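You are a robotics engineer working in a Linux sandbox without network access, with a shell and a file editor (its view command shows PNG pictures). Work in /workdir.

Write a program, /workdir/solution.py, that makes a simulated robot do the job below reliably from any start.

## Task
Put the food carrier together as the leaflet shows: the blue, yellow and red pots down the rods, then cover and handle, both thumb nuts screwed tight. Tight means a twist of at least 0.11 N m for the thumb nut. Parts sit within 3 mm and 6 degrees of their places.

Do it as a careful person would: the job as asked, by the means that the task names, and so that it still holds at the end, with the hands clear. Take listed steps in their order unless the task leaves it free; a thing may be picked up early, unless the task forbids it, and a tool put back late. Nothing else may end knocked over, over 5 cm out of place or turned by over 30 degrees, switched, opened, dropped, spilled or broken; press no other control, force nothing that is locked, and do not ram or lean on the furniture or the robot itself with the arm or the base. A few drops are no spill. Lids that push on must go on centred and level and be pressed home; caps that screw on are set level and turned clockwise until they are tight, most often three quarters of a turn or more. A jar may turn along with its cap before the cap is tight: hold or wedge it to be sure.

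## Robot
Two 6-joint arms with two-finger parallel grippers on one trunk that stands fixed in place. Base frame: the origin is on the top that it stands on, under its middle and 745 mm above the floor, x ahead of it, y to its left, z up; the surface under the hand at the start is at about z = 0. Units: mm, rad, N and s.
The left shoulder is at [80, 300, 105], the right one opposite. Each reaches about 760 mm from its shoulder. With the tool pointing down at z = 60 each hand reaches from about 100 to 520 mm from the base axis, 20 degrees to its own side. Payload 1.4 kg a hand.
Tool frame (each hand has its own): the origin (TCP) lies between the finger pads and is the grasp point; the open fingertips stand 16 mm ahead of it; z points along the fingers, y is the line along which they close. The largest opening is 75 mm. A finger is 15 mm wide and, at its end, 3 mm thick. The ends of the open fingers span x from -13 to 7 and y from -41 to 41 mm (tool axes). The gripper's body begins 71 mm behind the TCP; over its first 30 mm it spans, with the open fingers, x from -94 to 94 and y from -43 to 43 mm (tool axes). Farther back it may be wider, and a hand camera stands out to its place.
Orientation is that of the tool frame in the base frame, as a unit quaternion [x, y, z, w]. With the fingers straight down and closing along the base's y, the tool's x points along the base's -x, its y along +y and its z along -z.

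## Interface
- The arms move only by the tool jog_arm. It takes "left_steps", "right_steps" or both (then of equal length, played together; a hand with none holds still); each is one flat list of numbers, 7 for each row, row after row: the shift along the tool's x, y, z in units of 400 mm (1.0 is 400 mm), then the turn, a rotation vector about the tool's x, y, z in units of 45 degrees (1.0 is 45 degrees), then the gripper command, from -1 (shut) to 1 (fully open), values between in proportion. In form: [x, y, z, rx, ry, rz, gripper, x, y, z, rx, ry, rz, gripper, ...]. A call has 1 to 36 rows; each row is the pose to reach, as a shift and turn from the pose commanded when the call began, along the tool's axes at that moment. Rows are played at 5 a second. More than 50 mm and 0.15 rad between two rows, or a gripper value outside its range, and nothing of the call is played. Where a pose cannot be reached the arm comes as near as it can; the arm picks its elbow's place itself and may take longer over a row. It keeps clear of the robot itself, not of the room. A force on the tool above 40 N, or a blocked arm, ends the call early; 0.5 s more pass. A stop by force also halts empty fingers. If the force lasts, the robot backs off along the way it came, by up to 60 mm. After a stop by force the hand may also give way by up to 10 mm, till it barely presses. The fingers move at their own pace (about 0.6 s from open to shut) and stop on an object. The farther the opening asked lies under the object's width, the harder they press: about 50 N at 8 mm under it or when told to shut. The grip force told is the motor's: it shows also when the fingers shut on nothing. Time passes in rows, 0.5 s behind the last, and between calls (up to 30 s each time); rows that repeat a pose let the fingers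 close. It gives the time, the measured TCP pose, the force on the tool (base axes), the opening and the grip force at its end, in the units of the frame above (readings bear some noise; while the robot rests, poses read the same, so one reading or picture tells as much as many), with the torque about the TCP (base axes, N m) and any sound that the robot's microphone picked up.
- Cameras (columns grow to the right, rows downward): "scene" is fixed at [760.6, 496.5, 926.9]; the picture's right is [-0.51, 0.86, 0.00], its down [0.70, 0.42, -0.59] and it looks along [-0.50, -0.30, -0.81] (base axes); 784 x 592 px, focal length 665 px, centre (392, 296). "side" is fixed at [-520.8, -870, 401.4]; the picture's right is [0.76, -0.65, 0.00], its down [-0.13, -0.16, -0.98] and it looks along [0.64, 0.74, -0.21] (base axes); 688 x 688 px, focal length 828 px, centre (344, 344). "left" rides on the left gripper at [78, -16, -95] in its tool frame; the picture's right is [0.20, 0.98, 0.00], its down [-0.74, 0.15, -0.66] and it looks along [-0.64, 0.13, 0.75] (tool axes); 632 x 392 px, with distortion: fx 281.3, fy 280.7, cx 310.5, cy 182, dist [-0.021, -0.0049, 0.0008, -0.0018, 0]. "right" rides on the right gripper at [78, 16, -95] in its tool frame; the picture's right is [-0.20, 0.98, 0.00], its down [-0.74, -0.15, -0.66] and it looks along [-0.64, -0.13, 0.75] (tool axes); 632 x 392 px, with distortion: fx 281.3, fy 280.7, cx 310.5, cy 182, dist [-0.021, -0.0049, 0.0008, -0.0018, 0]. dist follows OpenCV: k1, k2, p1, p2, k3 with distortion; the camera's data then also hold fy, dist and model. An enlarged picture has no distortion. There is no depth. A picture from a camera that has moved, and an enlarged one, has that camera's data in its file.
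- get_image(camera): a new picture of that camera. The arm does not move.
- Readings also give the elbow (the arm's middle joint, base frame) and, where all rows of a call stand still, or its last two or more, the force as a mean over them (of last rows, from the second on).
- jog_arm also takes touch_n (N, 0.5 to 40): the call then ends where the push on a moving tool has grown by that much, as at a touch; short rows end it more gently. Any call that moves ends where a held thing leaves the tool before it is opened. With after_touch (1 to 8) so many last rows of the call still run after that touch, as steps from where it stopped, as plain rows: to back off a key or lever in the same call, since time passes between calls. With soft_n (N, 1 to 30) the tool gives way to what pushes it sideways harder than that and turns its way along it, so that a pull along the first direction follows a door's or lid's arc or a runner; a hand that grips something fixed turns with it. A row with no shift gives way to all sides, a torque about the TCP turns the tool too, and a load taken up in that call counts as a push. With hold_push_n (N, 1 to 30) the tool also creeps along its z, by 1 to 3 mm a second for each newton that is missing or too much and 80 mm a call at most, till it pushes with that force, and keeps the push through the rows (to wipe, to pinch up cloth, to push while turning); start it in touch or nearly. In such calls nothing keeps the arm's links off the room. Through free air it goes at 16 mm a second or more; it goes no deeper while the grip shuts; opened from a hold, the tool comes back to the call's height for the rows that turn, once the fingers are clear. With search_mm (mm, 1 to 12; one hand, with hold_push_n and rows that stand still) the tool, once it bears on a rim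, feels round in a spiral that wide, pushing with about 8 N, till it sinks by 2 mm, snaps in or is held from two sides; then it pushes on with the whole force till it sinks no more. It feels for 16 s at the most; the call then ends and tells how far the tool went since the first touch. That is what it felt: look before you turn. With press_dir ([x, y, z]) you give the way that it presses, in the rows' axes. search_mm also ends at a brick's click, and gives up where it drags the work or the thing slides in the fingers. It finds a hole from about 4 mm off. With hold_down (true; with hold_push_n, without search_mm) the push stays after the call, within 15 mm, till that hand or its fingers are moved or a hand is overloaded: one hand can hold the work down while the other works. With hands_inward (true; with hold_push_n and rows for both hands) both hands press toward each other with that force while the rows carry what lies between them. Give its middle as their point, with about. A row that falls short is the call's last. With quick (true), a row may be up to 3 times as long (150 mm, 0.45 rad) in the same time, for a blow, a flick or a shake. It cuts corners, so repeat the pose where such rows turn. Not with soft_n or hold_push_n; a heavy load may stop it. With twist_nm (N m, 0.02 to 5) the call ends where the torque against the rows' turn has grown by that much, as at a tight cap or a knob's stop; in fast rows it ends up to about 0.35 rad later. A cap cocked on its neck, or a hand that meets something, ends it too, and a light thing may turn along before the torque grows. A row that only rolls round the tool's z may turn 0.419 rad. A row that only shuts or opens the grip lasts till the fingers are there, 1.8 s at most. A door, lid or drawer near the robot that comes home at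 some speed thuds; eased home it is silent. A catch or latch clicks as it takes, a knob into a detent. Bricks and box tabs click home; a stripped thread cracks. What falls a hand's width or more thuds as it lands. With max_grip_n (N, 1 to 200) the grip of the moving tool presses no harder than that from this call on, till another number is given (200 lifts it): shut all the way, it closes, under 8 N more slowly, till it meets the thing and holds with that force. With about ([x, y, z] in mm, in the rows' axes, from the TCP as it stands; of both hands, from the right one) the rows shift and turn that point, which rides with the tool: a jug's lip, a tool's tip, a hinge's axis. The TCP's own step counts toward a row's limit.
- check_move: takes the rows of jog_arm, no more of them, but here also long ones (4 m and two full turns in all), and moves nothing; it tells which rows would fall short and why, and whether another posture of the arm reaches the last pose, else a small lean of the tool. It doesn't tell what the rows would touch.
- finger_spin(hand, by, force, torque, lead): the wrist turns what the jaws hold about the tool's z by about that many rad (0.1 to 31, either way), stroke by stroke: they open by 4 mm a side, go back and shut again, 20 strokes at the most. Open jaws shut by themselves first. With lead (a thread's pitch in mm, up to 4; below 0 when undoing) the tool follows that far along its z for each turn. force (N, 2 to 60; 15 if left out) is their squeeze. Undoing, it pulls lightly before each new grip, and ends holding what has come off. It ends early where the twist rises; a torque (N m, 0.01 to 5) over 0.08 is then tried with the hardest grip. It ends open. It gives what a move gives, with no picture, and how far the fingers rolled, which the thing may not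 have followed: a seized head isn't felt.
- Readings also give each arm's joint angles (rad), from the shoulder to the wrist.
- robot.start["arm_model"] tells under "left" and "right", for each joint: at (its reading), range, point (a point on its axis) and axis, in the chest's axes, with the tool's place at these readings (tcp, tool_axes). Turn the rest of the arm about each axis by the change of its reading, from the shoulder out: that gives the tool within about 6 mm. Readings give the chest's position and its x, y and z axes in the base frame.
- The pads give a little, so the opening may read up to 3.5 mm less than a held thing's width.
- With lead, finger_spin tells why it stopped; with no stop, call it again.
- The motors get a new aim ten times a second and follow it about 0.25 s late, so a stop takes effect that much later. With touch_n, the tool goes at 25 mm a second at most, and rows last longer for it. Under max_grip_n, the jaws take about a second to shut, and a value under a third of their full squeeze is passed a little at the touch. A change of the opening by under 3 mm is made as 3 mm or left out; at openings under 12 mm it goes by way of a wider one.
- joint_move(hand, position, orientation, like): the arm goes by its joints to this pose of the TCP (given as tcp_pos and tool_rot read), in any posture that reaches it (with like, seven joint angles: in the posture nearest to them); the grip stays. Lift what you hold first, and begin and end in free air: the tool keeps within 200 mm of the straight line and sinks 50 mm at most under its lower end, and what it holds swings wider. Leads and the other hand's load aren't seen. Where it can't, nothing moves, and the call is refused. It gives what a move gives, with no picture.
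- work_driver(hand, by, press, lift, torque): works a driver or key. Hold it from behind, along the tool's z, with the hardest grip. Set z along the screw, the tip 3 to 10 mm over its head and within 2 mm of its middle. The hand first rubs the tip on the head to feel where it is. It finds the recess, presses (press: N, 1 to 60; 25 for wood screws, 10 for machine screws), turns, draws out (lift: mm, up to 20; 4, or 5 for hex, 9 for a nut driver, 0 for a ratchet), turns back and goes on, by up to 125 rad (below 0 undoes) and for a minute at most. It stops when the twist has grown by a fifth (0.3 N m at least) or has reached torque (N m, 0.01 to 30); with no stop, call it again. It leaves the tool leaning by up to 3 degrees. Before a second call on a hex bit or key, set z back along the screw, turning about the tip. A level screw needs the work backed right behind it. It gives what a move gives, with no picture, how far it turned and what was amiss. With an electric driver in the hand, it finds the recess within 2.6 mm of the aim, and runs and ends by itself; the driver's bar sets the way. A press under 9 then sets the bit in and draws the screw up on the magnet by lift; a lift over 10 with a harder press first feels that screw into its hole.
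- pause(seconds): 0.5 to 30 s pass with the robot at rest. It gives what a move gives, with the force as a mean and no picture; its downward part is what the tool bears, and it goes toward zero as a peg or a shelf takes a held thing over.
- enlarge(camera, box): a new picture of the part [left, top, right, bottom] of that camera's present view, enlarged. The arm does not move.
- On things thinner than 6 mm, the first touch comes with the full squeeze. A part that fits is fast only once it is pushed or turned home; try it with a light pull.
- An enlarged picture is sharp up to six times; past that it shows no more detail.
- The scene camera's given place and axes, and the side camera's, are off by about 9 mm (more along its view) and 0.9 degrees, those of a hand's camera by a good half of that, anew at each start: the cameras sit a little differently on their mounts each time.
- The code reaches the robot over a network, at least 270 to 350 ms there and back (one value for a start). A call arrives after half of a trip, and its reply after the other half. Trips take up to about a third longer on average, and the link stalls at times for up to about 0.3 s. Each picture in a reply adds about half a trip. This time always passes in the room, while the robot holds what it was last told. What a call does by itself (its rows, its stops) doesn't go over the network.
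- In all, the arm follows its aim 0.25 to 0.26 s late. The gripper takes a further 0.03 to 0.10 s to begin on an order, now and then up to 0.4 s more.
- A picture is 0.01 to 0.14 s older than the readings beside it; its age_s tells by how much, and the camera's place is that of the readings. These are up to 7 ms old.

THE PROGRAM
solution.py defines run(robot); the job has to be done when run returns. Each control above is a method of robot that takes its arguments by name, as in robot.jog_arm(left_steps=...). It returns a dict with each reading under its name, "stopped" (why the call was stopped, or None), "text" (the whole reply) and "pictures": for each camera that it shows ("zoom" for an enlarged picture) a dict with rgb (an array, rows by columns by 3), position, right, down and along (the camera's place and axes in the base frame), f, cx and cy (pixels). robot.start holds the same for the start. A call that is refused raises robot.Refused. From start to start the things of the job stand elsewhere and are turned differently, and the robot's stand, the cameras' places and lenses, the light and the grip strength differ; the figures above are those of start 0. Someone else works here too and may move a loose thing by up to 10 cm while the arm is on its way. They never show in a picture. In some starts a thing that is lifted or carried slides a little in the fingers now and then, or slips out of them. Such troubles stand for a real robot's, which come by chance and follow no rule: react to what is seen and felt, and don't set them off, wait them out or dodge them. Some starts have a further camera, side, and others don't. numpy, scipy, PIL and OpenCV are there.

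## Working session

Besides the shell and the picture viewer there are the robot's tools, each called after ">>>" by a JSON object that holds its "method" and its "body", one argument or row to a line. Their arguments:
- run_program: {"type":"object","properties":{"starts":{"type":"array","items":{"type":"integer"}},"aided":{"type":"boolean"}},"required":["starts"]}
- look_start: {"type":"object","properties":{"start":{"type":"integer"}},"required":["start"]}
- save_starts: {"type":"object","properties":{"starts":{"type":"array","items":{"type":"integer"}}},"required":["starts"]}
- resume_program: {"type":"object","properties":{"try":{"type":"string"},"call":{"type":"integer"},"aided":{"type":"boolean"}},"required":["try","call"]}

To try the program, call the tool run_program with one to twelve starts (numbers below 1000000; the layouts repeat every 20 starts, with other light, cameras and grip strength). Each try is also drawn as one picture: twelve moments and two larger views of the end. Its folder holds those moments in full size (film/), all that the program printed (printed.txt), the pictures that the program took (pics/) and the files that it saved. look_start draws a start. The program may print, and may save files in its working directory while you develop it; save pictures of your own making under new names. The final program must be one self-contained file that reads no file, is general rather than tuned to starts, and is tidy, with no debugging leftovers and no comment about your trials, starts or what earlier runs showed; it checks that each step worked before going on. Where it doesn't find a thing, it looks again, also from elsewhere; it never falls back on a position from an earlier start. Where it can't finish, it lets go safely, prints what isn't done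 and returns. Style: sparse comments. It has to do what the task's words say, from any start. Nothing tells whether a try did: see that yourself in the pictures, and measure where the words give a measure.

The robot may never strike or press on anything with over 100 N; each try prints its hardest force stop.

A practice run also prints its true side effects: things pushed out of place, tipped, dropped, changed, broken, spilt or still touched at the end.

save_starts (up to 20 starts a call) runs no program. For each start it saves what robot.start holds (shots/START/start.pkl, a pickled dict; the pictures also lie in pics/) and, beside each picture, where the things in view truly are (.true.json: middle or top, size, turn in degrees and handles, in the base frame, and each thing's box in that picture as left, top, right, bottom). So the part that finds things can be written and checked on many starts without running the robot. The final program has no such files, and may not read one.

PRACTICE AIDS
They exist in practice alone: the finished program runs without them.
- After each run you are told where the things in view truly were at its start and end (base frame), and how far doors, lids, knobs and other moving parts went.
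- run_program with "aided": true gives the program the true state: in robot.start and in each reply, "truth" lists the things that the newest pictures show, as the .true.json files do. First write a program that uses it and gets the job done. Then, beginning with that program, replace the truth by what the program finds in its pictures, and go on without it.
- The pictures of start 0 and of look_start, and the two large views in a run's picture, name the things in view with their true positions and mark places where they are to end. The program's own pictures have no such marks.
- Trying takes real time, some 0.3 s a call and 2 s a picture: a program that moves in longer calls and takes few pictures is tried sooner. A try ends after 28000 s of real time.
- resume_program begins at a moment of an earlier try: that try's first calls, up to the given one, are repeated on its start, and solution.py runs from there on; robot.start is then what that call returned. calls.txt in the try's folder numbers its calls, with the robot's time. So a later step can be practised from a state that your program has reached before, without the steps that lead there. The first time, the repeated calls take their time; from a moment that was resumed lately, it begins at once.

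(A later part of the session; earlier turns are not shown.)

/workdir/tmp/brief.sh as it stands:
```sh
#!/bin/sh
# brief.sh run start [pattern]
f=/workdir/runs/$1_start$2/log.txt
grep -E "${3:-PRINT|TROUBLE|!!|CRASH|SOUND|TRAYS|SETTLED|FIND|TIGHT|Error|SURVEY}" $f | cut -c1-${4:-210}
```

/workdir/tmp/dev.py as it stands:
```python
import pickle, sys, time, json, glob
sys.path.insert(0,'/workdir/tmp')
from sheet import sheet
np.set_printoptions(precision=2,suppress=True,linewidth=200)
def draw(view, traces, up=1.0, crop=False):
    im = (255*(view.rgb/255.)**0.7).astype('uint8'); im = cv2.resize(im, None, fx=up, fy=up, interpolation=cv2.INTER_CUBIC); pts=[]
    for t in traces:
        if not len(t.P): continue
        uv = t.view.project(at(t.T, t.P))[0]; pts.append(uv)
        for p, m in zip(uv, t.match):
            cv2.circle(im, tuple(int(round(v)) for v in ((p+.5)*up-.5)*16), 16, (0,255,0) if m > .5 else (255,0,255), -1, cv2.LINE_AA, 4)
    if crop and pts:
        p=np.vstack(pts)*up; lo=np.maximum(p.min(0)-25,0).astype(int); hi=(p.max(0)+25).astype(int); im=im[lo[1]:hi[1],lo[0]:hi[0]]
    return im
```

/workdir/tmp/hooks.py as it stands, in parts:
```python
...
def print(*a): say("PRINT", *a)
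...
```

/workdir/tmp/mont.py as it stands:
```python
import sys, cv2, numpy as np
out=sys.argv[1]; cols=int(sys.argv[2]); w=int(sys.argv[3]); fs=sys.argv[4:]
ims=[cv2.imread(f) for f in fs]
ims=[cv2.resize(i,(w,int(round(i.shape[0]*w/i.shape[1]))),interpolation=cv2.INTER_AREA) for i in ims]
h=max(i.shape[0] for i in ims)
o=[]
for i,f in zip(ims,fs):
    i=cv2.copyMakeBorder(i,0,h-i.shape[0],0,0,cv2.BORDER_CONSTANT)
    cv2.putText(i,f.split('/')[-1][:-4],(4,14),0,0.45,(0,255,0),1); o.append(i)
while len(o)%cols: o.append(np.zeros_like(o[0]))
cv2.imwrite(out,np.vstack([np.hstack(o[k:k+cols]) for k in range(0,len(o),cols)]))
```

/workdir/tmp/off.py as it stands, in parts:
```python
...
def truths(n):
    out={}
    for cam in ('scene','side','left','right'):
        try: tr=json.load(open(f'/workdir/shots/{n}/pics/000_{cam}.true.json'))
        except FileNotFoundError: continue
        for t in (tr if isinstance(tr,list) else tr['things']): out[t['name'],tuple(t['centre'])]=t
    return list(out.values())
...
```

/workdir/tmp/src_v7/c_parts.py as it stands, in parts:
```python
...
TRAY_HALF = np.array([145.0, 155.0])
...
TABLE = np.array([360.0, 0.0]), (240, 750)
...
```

```bash
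cd /workdir; grep -n "def colour" -A 14 src/b_see.py; grep -n "def hidden" -A 16 src/*.py | cut -d- -f3- ; cat tmp/zooms.py; sed -n '/^POT/,/^COVER/p' src/c_parts.py | head -40; grep -n "def pot_shape" -A 28 src/c_parts.py; grep -E "c(5|1[0-5]) " runs/037_start276/log.txt | cut -c1-200; echo; grep -E " c([0-9]|1[0-9]) .*(pot)" runs/036_start276/log.txt | cut -c1-200
```

```text
100:def colour_planes(rgb, blur):
101-    r, g, b = cv2.split(cv2.GaussianBlur(rgb.astype(np.float32), (0, 0), blur))
102-    return cv2.merge([(r + g + b) / 3, 1.1 * (r - b), 1.1 * (g - (r + b) / 2)])
103-
104-
105-def sample(image, uv):
106-    uv = uv.astype(np.float32)
107-    return cv2.remap(image, uv[..., 0], uv[..., 1], cv2.INTER_LINEAR, borderMode=cv2.BORDER_REPLICATE)
108-
109-
110-class Lens:
111-    """A pinhole camera at pose T."""
112-
113-    def __init__(self, pic):
114-        self.T = camera_pose(pic)
--
344:def colour(trace, points):
345-    """The median colour of those points of a fitted shape that are in sight; black if there are too few."""
346-    view, X = trace.view, at(trace.T, points)
347-    X = X[view.shows(X) & ~hidden(X, view.T[:3, 3], trace.shape.blocks(trace.T) + view.blocks)]
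348-    return np.median(sample(view.rgb, view.project(X)[0][None])[0], 0) + 3.0 if len(X) > 2 else np.ones(3)
src/b_see.py:140:def hidden(X, eye, blocks):
    out = np.zeros(len(X), bool)
    for T, planes in blocks:
        back = inv(T)
        start = at(back, X) @ planes[:, :3].T + planes[:, 3]
        end = planes[:, :3] @ at(back, eye) + planes[:, 3]
        t = start / np.where(start == end, 1e-9, start - end)
        enter = np.where(start > 0, np.where(end > 0, 2.0, t), 0.0).max(1)
        leave = np.where((start <= 0) & (end > 0), t, 1.0).min(1)
        out |= enter < leave
    return out


class Trace:
    """The visible outline of a shape at pose T in a view, and the edges found across it."""

    def __init__(self, view, shape, T):
import sys,glob,json,os
def zooms(d):
    calls=[l.split() for l in open(d+'/calls.txt') if 'enlarge' in l]
    pics=sorted(glob.glob(d+'/pics/*_zoom.png'),key=lambda f:int(os.path.basename(f).split('_')[0]))
    assert len(calls)==len(pics),(len(calls),len(pics))
    out=[]
    for c,p in zip(calls,pics):
        j=json.load(open(p[:-4]+'.json')); out.append((int(c[0]),float(c[1]),p,j['position'][2]>700))
    return out
if __name__=='__main__':
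    z=zooms(sys.argv[1]); want=list(map(int,sys.argv[2:]))
    print(' '.join(min((x for x in z if x[3]==(w>0)),key=lambda x:abs(x[0]-abs(w)))[2] for w in want))
POT, COVER, HANDLE, FRAME = pot_shape(), cover_shape(), handle_shape(), frame_shape()
NUT, TRAY = nut_shape(), tray_shape()


def joined(parts):
    """The frame and the parts that sit on it as one shape."""
    s = Shape(FRAME.posts, rough=0.5)
    for part in parts:
        s.rows = np.vstack([s.rows, part.shape.rows + part.seat * np.eye(13)[2]])
        s.solids += [planes - np.outer(planes[:, 2], [0, 0, 0, part.seat]) for planes in part.shape.solids]
        s.lugs = min(s.lugs, part.shape.lugs)
    return s


def fingertip_shape(opening):
    """The open fingers as the hand's own camera sees them, in the tool frame."""
    back = ((12, 2.85), (5, 4.1), (-3, 5.55), (-10, 6.8), (-15, 8.4), (-20, 10.55), (-26, 13.1))
    far = ((12, -7.3), (5, -13.6), (0, -17.7), (-10, -24.5), (-22, -32.9))
    s = Shape()
    for k in (1, -1):
        y = k * opening / 2
        for (z0, t0), (z1, t1) in zip(back, back[1:]):
            s.line((7.25, y + k * t0, z0), (7.25, y + k * t1, z1), 5, 1.0, DARK, inward=(0, -k, 0))
        for (z0, x0), (z1, x1) in zip(far, far[1:]):
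            s.line((x0, y, z0), (x1, y, z1), 6, 1.0, DARK, inward=(0, k, 0))
        s.line((7, y + k * 0.5, 15.3), (7, y + k * 2, 15.3), 3, 3.0, DARK, inward=(0, 0, -1))
        s.solid([(x, y + k * t, z) for z, end, thick in ((12, -3, 1.5), (0, -12, 3.5), (-26, -30, 9))
                 for x in (end, 4.5) for t in (0.6, thick)], -0.5)
    return s


# Sections of a finger: z, x of its far edge, thickness. Its near edge is at x = 8.
FINGER = np.array([(16, -6, 2.5), (0, -22, 5.5), (-12, -35, 8), (-25, -50, 13), (-50, -90, 21), (-62, -97, 24)])


@functools.lru_cache(maxsize=None)
def hand_solids(side, opening):
    fingers = [[(x, k * (opening / 2 + y), z) for z, far, thick in part for x in (far, 8) for y in (0, thick)]
               for k in (1, -1) for part in (FINGER[:3], FINGER[2:])]
    body = [brick((-94, 10), (-45, 45), (-100, -60)), drum(-44, 36, -200, -100)]
36:def pot_shape():
37-    s = Shape(round_posts(61, 43, 39.3), round_balls(21, 25, 33))
38-    s.ring(0, 42.0, 59.27, 90, 0.8, DARK, tube=0.98)
39-    s.line((0, 0, 6), (0, 0, 38), 10, 0.6, tube=59.95)
40-    s.ring(0, 4.6, 59.95, 70, 0.4)
41-    add_lugs(s, 27.3, 39.3)
42-    s.solid(drum(0, 60, 4.2, 40.6, 24))
43-    return s
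44-
45-
46-def cover_shape():
47-    s = Shape(round_posts(61, 9, 14.1) + [(0, 0, 29, 12)], round_balls(10, 16, 10))
48-    s.ring(0, 9.0, 60.25, 100, 1.0, LIGHT)
49-    add_lugs(s, 6.1, 14.1)
50-    s.line((0, 0, 17), (0, 0, 26), 4, 1.0, DARK, tube=11.7)
51-    s.ring(0, 26.3, 9.1, 24, 1.0, DARK, tube=2.6, only=FAR)
52-    s.ring(0, 16.0, 11.7, 20, 0.3, DARK)
53-    s.ring(0, 9.0, 8.6, 16, 0.5, DARK)
54-    s.solid(drum(0, 60, 4, 9, 24))
55-    s.solid(drum(0, 11.5, 16, 26.3, 16) + drum(0, 9, 28, 29, 16))
56-    s.solid(drum(0, 8.6, 8, 18))
57-    for k in (1, -1):
58-        s.solid(brick((k * 56, k * 64), (-5, 5), (6, 13)), 0.5)
59-    return s
60-
61-
62-def handle_shape():
63-    posts = [(k * 33.5, y, 54, 2.5) for k in (1, -1) for y in (-9, -4.5, 0, 4.5, 9)]
64-    posts += [(x, 0, 54, 8.5) for x in (-24, -12, 0, 12, 24)] + [(x, 0, 4, 11.8) for x in (-72, -60, -46, 46, 60, 72)]
   12 c5   matches frame [360.   0.] (240, 750) [('0.80', 0, (366, 204)), ('0.58', 0, (297, -92)), ('0.57', 0, (293, 570))] 0.8s
   12 c5   matches pot [360.   0.] (240, 750) [('0.75', 0, (301, -93)), ('0.74', 0, (297, 575)), ('0.70', 0, (289, -233)), ('0.62', 0, (360, 203))] 1.7s
   12 c5   matches cover [360.   0.] (240, 750) [('0.81', 0, (299, -241)), ('0.58', 0, (422, 490))] 1.7s
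   12 c5   matches handle [360.   0.] (240, 750) [('0.62', 0, (442, 500))] 0.8s
   12 c5   matches second thumb nut [360.   0.] (240, 750) [('0.81', 0, (438, -109)), ('0.80', 0, (441, -191))] 0.2s
   12 c10   matches pot [ 317. -128.] (35, 35) [('0.82', 0, (317, -127)), ('0.82', 0, (317, -127))] 0.2s
   12 c10   see pot scene #4 q 0.82 s 0.6 sh 1.00 lug 0.82/67 d [ 0.5 -0.2 -2.4] 0.3 (315.8 -127.6 4.9 yaw 0.3 tilt 0.0)
   12 c11   matches pot [313. 542.] (35, 35) [('0.78', 0, (313, 542)), ('0.78', 0, (313, 542))] 0.2s
   12 c11   see pot scene #5 q 0.78 s 0.3 sh 0.99 lug 0.80/68 d [-0.3  0.7 -0.9] 0.1 (312.5 542.4 5.0 yaw 0.3 tilt 0.0)
   12 c12   matches handle [461. 469.] (35, 35) [] 0.2s
   12 c13   matches pot [360.   0.] (240, 750) [('0.75', 0, (316, -128)), ('0.74', 0, (311, 541)), ('0.70', 0, (303, -267)), ('0.62', 0, (372, 168))] 2.9s
   12 c13   matches handle [360.   0.] (240, 750) [] 0.8s
   32 c15   see fingers left #6 q 0.82 s 2.6 sh 1.00 d [ 5.7 -9.4  0.8] 0.6 (257.7 118.0 178.9 yaw 127.3 tilt 159.6)

    5 c2 SURVEY ['frame', 'pot', 'pot', 'pot', 'cover', 'handle', 'first thumb nut', 'second thumb nut']
   12 c5   matches pot [360.   0.] (240, 750) [('0.75', 0, (301, -93)), ('0.74', 0, (297, 575)), ('0.70', 0, (290, -233)), ('0.64', 0, (359, 203))] 1.9s
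   12 c10   matches pot [ 317. -128.] (35, 35) [('0.82', 0, (317, -127)), ('0.82', 0, (317, -127))] 0.2s
   12 c10   see pot scene #4 q 0.82 s 0.6 sh 1.00 lug 0.82/67 d [ 0.5 -0.2 -2.4] 0.3 (315.8 -127.7 4.9 yaw 0.3 tilt 0.0)
   12 c11   matches pot [313. 542.] (35, 35) [('0.78', 0, (313, 542)), ('0.78', 0, (313, 542))] 0.2s
   12 c11   see pot scene #5 q 0.78 s 0.3 sh 0.99 lug 0.80/68 d [-0.1  0.3 -0.8] 0.3 (312.5 542.3 5.0 yaw 0.3 tilt 0.0)
   12 c12   matches pot [360.   0.] (240, 750) [('0.75', 0, (316, -128)), ('0.74', 0, (312, 541)), ('0.71', 0, (303, -267)), ('0.62', 0, (372, 168))] 2.5s
   31 c15   see pot left #7 q 0.70 s 2.0 sh 0.85 lug 0.72/59 d [11.3 -6.7  3.6] 3.5 (316.7 -127.9 4.8 yaw 0.5 tilt 0.0)
   31 c15   matches pot [360.   0.] (130, 130) [('0.69', 0, (316, -128))] 0.4s
   40 c18   see pot left #9 q 0.81 s 1.5 sh 0.27 lug 0.75/24 d [0.1 0.  2.6] 0.5 (317.6 -128.6 4.9 yaw 0.4 tilt 0.0)
   40 c18   matches pot [400   0] (130, 130) [] 0.4s
```

```bash
cd /workdir; for s in 262 265 274; do echo "== $s"; tmp/brief.sh 037 $s "PRINT|CRASH|SABOTAGE |STAYED|!!|SOUND|UNMOUNT|SETTLED|FIND|carrier \(" 190 | cut -c7- | head -48; done
```

```text
== 262
c63 SETTLED blue pot True frame (390.6 113.3 -0.1 yaw 3.2 tilt 0.1) TRUE [390.0, 121.0, 28.0] yaw 3.0 tilt 0 err [ 0.6 -7.6 -0.6]
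c109 SETTLED yellow pot True frame (390.4 114.4 -0.1 yaw 3.3 tilt 0.1) TRUE [389.0, 119.0, 68.0] yaw 3.0 tilt 0 err [ 1.4 -4.6 -0.6]
c155 SETTLED red pot True frame (390.3 115.1 -0.1 yaw 3.3 tilt 0.1) TRUE [390.0, 120.0, 108.0] yaw 3.0 tilt 0 err [ 0.4 -4.9 -0.6]
c198 SETTLED cover True frame (391.1 115.2 -0.0 yaw 3.2 tilt 0.1) TRUE [390.0, 121.0, 138.0] yaw 3.0 tilt 0 err [ 1.2 -5.9  0.1]
c211 SABOTAGE swing 16
c354 FIND CARRIER
c389 PRINT first thumb nut: cannot find the frame
c402 FIND CARRIER
c438 PRINT first thumb nut: cannot find the frame
c467 FIND CARRIER
c499 PRINT first thumb nut: cannot find the frame
c508 FIND CARRIER
c543 PRINT first thumb nut: cannot find the frame
c552 FIND CARRIER
c587 PRINT first thumb nut: cannot find the frame
c600 FIND CARRIER
c632 PRINT first thumb nut: cannot find the frame
c641 FIND CARRIER
c676 PRINT first thumb nut: cannot find the frame
c685 FIND CARRIER
c686 !! stopped in row 12 (left hand): the held thing left the tool; the commanded pose is now the measured one | gap 0.0 F [-0.9, -0.7, -0.9] (396.6 240.0 249.2 yaw 140.6 tilt 139.0) 
c686 PRINT first thumb nut: the left arm was stopped in row 12 (left hand): the held thing left the tool; the commanded pose is now the measured one
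c748 PRINT first thumb nut: cannot get a close look at the first thumb nut
c749 PRINT Not done: the first thumb nut is not in its place. Not on the rods: first thumb nut, second thumb nut. The nuts may not be tight.
== 265
c98 SETTLED blue pot True frame (384.8 114.4 -0.1 yaw 8.9 tilt 0.0) TRUE [385.0, 115.0, 28.0] yaw 9.0 tilt 0 err [-0.2 -0.6 -0.6]
c160 SETTLED yellow pot True frame (386.4 114.7 -0.0 yaw 9.1 tilt 0.0) TRUE [384.0, 116.0, 68.0] yaw 9.0 tilt 0 err [ 2.3 -1.2 -0.5]
c174 SABOTAGE askew red pot
c180 PRINT red pot: it cannot go on as it is held
c230 SETTLED red pot True frame (387.2 114.9 0.0 yaw 9.1 tilt 0.0) TRUE [385.0, 116.0, 108.0] yaw -171.0 tilt 0 err [ 2.1 -1.1 -0.5]
c298 SETTLED cover True frame (389.4 116.1 0.1 yaw 9.2 tilt 0.0) TRUE [386.0, 116.0, 138.0] yaw 9.0 tilt 0 err [3.3 0.1 0.2]
c312 SABOTAGE swing -9
c399 SETTLED first thumb nut True frame (390.7 117.0 0.1 yaw 9.7 tilt 0.0) TRUE [456.0, 128.0, 155.0] yaw -126.0 tilt 0 err [ 5.5  1.1 -0.2]
c402 STAYED False (2.1 11.2 135.0 yaw -9.2 tilt 2.5) (389.9 127.9 135.1 yaw 0.4 tilt 2.5) TRUE [384.0, 128.0, 161.0] yaw -179.0 tilt 3 err [4.8 0.3 1.1] 3.0s
c402 PRINT handle: it has left its place
c402 UNMOUNT first thumb nut True (460.6 128.4 146.8 yaw 9.6 tilt 0.0)
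c404 PRINT first thumb nut: it is no longer where it was
c409 PRINT first thumb nut: it is no longer where it was
c414 PRINT first thumb nut: it is no longer where it was
c419 PRINT first thumb nut: it is no longer where it was
c422 PRINT Not done: the first thumb nut does not come off again. Not on the rods: handle, first thumb nut, second thumb nut. The nuts may not be tight.
== 274
c67 SETTLED blue pot True frame (387.6 142.0 -0.1 yaw 83.6 tilt 0.1) TRUE [392.0, 142.0, 28.0] yaw 83.0 tilt 0 err [-4.4 -0.1 -0.6]
c113 SETTLED yellow pot True frame (388.4 142.1 -0.1 yaw 83.7 tilt 0.1) TRUE [393.0, 142.0, 68.0] yaw -97.0 tilt 0 err [-4.7  0.  -0.6]
c126 SABOTAGE askew red pot
c132 PRINT red pot: it cannot go on as it is held
c182 SETTLED red pot True frame (388.7 142.4 -0.0 yaw 83.7 tilt 0.1) TRUE [392.0, 142.0, 108.0] yaw -97.0 tilt 0 err [-3.5  0.2 -0.5]
c197 !! stopped in row 5 (right hand): the held thing left the tool; the commanded pose is now the measured one | gap 0.0 F [1.4, -0.7, -0.6] (331.2 -216.4 97.0 yaw 177.1 tilt 167.4) l
c197 PRINT cover: the right arm was stopped in row 5 (right hand): the held thing left the tool; the commanded pose is now the measured one
c268 SETTLED cover True frame (388.4 142.3 -0.0 yaw 83.7 tilt 0.1) TRUE [393.0, 141.0, 138.0] yaw 83.0 tilt 0 err [-4.8  1.1  0.1]
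c285 SABOTAGE swing -16
c398 SETTLED first thumb nut True frame (389.0 142.4 -0.0 yaw 83.7 tilt 0.2) TRUE [400.0, 213.0, 155.0] yaw 1.0 tilt 0 err [-3.5  0.7 -0.2]
c401 STAYED False (3.4 18.3 135.8 yaw -15.7 tilt 2.5) (370.9 147.6 135.8 yaw 68.0 tilt 2.7) TRUE [372.0, 146.0, 161.0] yaw -113.0 tilt 3 err [-2.1  0.7  1.7] 1.8s
c401 PRINT handle: it has left its place
c401 UNMOUNT first thumb nut True (396.6 213.8 146.8 yaw 83.7 tilt 0.2)
c418 UNMOUNT second thumb nut True (451.3 -146.9 5.0 yaw -0.0 tilt 0.0)
c432 !! stopped in row 6 (left hand): the held thing left the tool; the commanded pose is now the measured one | gap 0.0 F [0.4, -0.8, 0.6] (378.6 152.3 240.4 yaw 77.8 tilt 150.6) load
c432 PRINT handle: the left arm was stopped in row 6 (left hand): the held thing left the tool; the commanded pose is now the measured one
c548 !! stopped in row 5 (left hand): the arm was blocked (forearm on something outside); the commanded pose is now the measured one | gap 10.9 F [3.1, 3.9, 2.8] (226.2 611.9 171.4 yaw
c548 PRINT handle: the left arm was stopped in row 5 (left hand): the arm was blocked (forearm on something outside); the commanded pose is now the measured one
c661 !! stopped in row 11 (left hand): the arm was blocked; the commanded pose is now the measured one | gap 10.9 F [0.5, 0.9, 0.9] (288.4 698.1 157.9 yaw 174.3 tilt 163.5) load None
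c661 PRINT handle: the left arm was stopped in row 11 (left hand): the arm was blocked; the commanded pose is now the measured one
c787 PRINT handle: cannot find the handle
c913 PRINT handle: cannot find the handle
c1032 !! stopped in row 9 (left hand): the arm was blocked (forearm on something outside); the commanded pose is now the measured one | gap 10.9 F [0.5, -0.2, -0.6] (217.5 639.3 177.7 
c1032 PRINT handle: the left arm was stopped in row 9 (left hand): the arm was blocked (forearm on something outside); the commanded pose is now the measured one
c1101 CRASH Traceback (most recent call last):
```

```bash
cd /workdir; echo 262; awk '{c=substr($2,2)+0} c>=346 && c<=360' runs/037_start262/log.txt | cut -c7-150 | head -40; echo; grep -E "see frame" runs/037_start262/log.txt | awk '{c=substr($2,2)+0} c>=255 && c<=354' | awk 'NR%6==0' | cut -c7-150; echo 265; awk '{c=substr($2,2)+0} c>=402 && c<=410' runs/037_start265/log.txt | cut -c7-150
```

```text
262
c346   see first thumb nut right #479 q 0.62 s 1.8 sh 0.61 d [-1.8 -2.   1.5] 0.6 (464.4 118.2 157.0 yaw -87.3 tilt 0.7)
c346   miss handle right #480 q 0.35 s 4.3 share 0.73 all 0.35
c346   miss cover right #481 q 0.45 s 3.7 share 0.58 all 0.45
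c346 misfit 3.67 [4.04]
c348   see first thumb nut left #482 q 0.78 s 2.0 sh 0.76 d [ 0.7 -4.2 -0.7] 1.3 (463.3 114.0 150.9 yaw -90.7 tilt 0.2)
c348   miss handle left #483 q 0.54 s 7.3 share 0.93 all 0.54
c348   see cover left #484 q 0.63 s 0.9 sh 0.39 lug 0.00/0 d [-0.5 -0.3 -0.2] 0.2 (391.9 115.9 123.3 yaw -0.5 tilt 0.1)
c348   see frame left #485 q 0.70 s 1.3 sh 0.08 d [0.3 0.4 0.4] 1.0 (391.3 115.9 -0.0 yaw 0.4 tilt 0.1)
c350   see first thumb nut right #486 q 0.72 s 1.1 sh 0.62 d [-1.3 -1.3  0.7] 0.9 (463.4 113.8 151.0 yaw -90.7 tilt 0.2)
c350   miss handle right #487 q 0.33 s 3.6 share 0.73 all 0.33
c350   miss cover right #488 q 0.46 s 3.9 share 0.57 all 0.46
c350 misfit 2.31 [-1.9]
c352   see first thumb nut left #489 q 0.80 s 1.6 sh 0.77 d [ 0.3 -2.1 -0.6] 1.8 (463.9 117.1 145.8 yaw -89.2 tilt 0.5)
c352   miss handle left #490 q 0.44 s 3.2 share 0.77 all 0.44
c352   miss cover left #491 q 0.54 s 2.8 share 0.44 all 0.54
c354   see first thumb nut right #492 q 0.62 s 1.3 sh 0.63 d [-2.3 -1.3  0.6] 0.9 (463.6 117.2 145.6 yaw -89.2 tilt 0.5)
c354   miss handle right #493 q 0.34 s 3.3 share 0.73 all 0.34
c354   miss cover right #494 q 0.46 s 3.7 share 0.58 all 0.46
c354 FIND CARRIER
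c356 SURVEY ['frame']
c357   matches frame [391. 116.] (150, 150) [] 1.1s
c358   matches frame [360.   0.] (240, 750) [] 1.4s
c359   matches frame [360.   0.] (240, 750) [] 1.3s

c268   see frame left #335 q 0.77 s 0.9 sh 0.13 d [0.5 0.5 0.5] 0.9 (390.4 115.1 -0.1 yaw 3.2 tilt 0.1)
c280   see frame left #359 q 0.74 s 1.3 sh 0.11 d [0.3 0.6 0.8] 0.2 (391.3 115.6 -0.1 yaw 2.7 tilt 0.1)
c296   see frame left #389 q 0.75 s 2.9 sh 0.12 d [-0.3 -0.2 -1.1] 1.3 (390.7 115.3 -0.0 yaw 3.5 tilt 0.1)
c316   see frame left #425 q 0.67 s 0.5 sh 0.08 d [0.1 0.1 0.1] 0.2 (391.2 115.4 -0.0 yaw -0.6 tilt 0.1)
c332   see frame left #455 q 0.62 s 0.5 sh 0.07 d [0.2 0.1 0. ] 1.7 (391.1 115.2 -0.0 yaw 5.0 tilt 0.1)
c348   see frame left #485 q 0.70 s 1.3 sh 0.08 d [0.3 0.4 0.4] 1.0 (391.3 115.9 -0.0 yaw 0.4 tilt 0.1)
265
c402   see cover scene #509 q 0.76 s 0.8 sh 0.51 lug 0.00/0 d [-0.6 -0.3  0.6] 0.1 (390.7 116.1 123.3 yaw -170.4 tilt 0.1)
c402   miss red pot scene #510 q 0.50 s 2.7 share 0.57 all 0.60
c402   see frame scene #511 q 0.71 s 0.9 sh 0.17 d [0.8 0.8 1.4] 0.2 (389.7 116.4 0.1 yaw 9.6 tilt 0.0)
c402   see handle scene #512 q 0.78 s 1.6 sh 0.90 d [2.6 1.3 0.5] 2.5 (389.9 127.9 135.1 yaw 0.4 tilt 2.5)
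c402 STAYED False (2.1 11.2 135.0 yaw -9.2 tilt 2.5) (389.9 127.9 135.1 yaw 0.4 tilt 2.5) TRUE [384.0, 128.0, 161.0] yaw -179.0 tilt 3 err [4.8 
c402 CHECKPOINT stayed402
c402 PRINT handle: it has left its place
c402 UNMOUNT first thumb nut True (460.6 128.4 146.8 yaw 9.6 tilt 0.0)
c402 misfit 0.00 [-6.3]
c402 STEP first thumb nut (460.6 128.4 146.8 yaw 9.6 tilt 0.0) [0] 0 left pitch 30 0.3s
c402 TAKE first thumb nut left (460.6 128.4 146.8 yaw 9.6 tilt 0.0) TRUE [456.0, 128.0, 155.0] yaw -126.0 tilt 0 err [ 4.6  0.4 -0.2]
c404 PRINT first thumb nut: it is no longer where it was
c404 TROUBLE at take < unmount < repeated
c407 CHECKPOINT rec407
c407 misfit 0.00 [-6.3]
c407 STEP first thumb nut (460.6 128.4 146.8 yaw -5.4 tilt 0.0) [0] 0 left pitch 30 0.3s
c407 TAKE first thumb nut left (460.6 128.4 146.8 yaw -5.4 tilt 0.0) TRUE [456.0, 128.0, 155.0] yaw -126.0 tilt 0 err [ 4.6  0.4 -0.2]
c409 PRINT first thumb nut: it is no longer where it was
c409 TROUBLE at take < unmount < repeated
```

```bash
cd /workdir; cat > tmp/t14.py <<'EOF'
exec(open('/workdir/tmp/off.py').read())
for n in range(20):
    tr=truths(n)
    y=[t for t in tr if t['name']=='yellow enamel pot'][0]; pt=[t for t in tr if t['name']=='pot tray'][0]
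    near=[(t['name'],t['centre'],t['size'],t['yaw']) for t in tr if t['centre'][2]+t['size'][2]/2>20 and not any(k in t['name'] for k in ('enamel','tray','nut','carrier','carrying')) and abs(t['centre'][1])<1200 and -500<t['centre'][0]<1200]
    print(n,'yellow',y['centre'][:2],'tray',pt['centre'][:2],pt['size'][:2],near)
print(TRAY_HALF,TABLE)
EOF
python3 tmp/t14.py | cut -c1-250; python3 tmp/zooms.py runs/037_start276 5 13 -47
```

```text
runs/037_start276/pics/007_zoom.png runs/037_start276/pics/016_zoom.png runs/037_start276/pics/062_zoom.pngTraceback (most recent call last):
  File "/workdir/tmp/t14.py", line 5, in <module>
    near=[(t['name'],t['centre'],t['size'],t['yaw']) for t in tr if t['centre'][2]+t['size'][2]/2>20 and not any(k in t['name'] for k in ('enamel','tray','nut','carrier','carrying')) and abs(t['centre'][1])<1200 and -500<t['centre'][0]<1200]
                                                                                   ~^^^^^^^^
KeyError: 'size'
```

```bash
cd /workdir; cat > tmp/t14.py <<'EOF'
exec(open('/workdir/tmp/off.py').read())
print(truths(0)[0])
for n in range(20):
    tr=truths(n)
    y=[t for t in tr if t['name']=='yellow enamel pot'][0]; pt=[t for t in tr if t['name']=='pot tray'][0]
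    near=[(t['name'],t['centre'],[v for k,v in t.items() if 'size' in k]) for t in tr if t['centre'][2]>20 and not any(k in t['name'] for k in ('enamel','tray','nut','carrier','carrying')) and abs(t['centre'][1])<1200 and -500<t['centre'][0]<1200]
    print(n,'yellow',y['centre'][:2],'tray',pt['centre'][:2],near)
print(TRAY_HALF,TABLE)
EOF
python3 tmp/t14.py | cut -c1-250; rm -f tmp/a.png; python3 tmp/mont.py tmp/a.png 3 520 runs/037_start276/pics/007_zoom.png runs/037_start276/pics/016_zoom.png runs/037_start276/pics/062_zoom.png
```

```text
{'name': 'carrier frame', 'centre': [389.0, 76.0, 76.0], 'size': [162.0, 116.0, 153.0], 'yaw': 127.0, 'tilt': 0, 'foot_top_z': [0.0, 153.0]}
0 yellow [308.0, 550.0] tray [342.0, 475.0] []
1 yellow [305.0, 605.0] tray [343.0, 532.0] []
2 yellow [308.0, 553.0] tray [345.0, 479.0] []
3 yellow [320.0, 537.0] tray [355.0, 462.0] []
4 yellow [320.0, 587.0] tray [355.0, 512.0] []
5 yellow [310.0, 545.0] tray [342.0, 469.0] []
6 yellow [310.0, 547.0] tray [341.0, 471.0] []
7 yellow [307.0, 571.0] tray [342.0, 496.0] []
8 yellow [320.0, 537.0] tray [355.0, 462.0] []
9 yellow [320.0, 487.0] tray [355.0, 412.0] []
10 yellow [320.0, 537.0] tray [355.0, 462.0] []
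11 yellow [320.0, 537.0] tray [355.0, 462.0] []
12 yellow [320.0, 537.0] tray [355.0, 462.0] []
13 yellow [320.0, 537.0] tray [355.0, 462.0] []
14 yellow [300.0, 543.0] tray [334.0, 467.0] []
15 yellow [312.0, 516.0] tray [345.0, 440.0] []
16 yellow [320.0, 537.0] tray [355.0, 462.0] []
17 yellow [320.0, 537.0] tray [355.0, 462.0] []
18 yellow [320.0, 537.0] tray [355.0, 462.0] []
19 yellow [320.0, 537.0] tray [355.0, 462.0] []
[145. 155.] (array([360.,   0.]), (240, 750))
```

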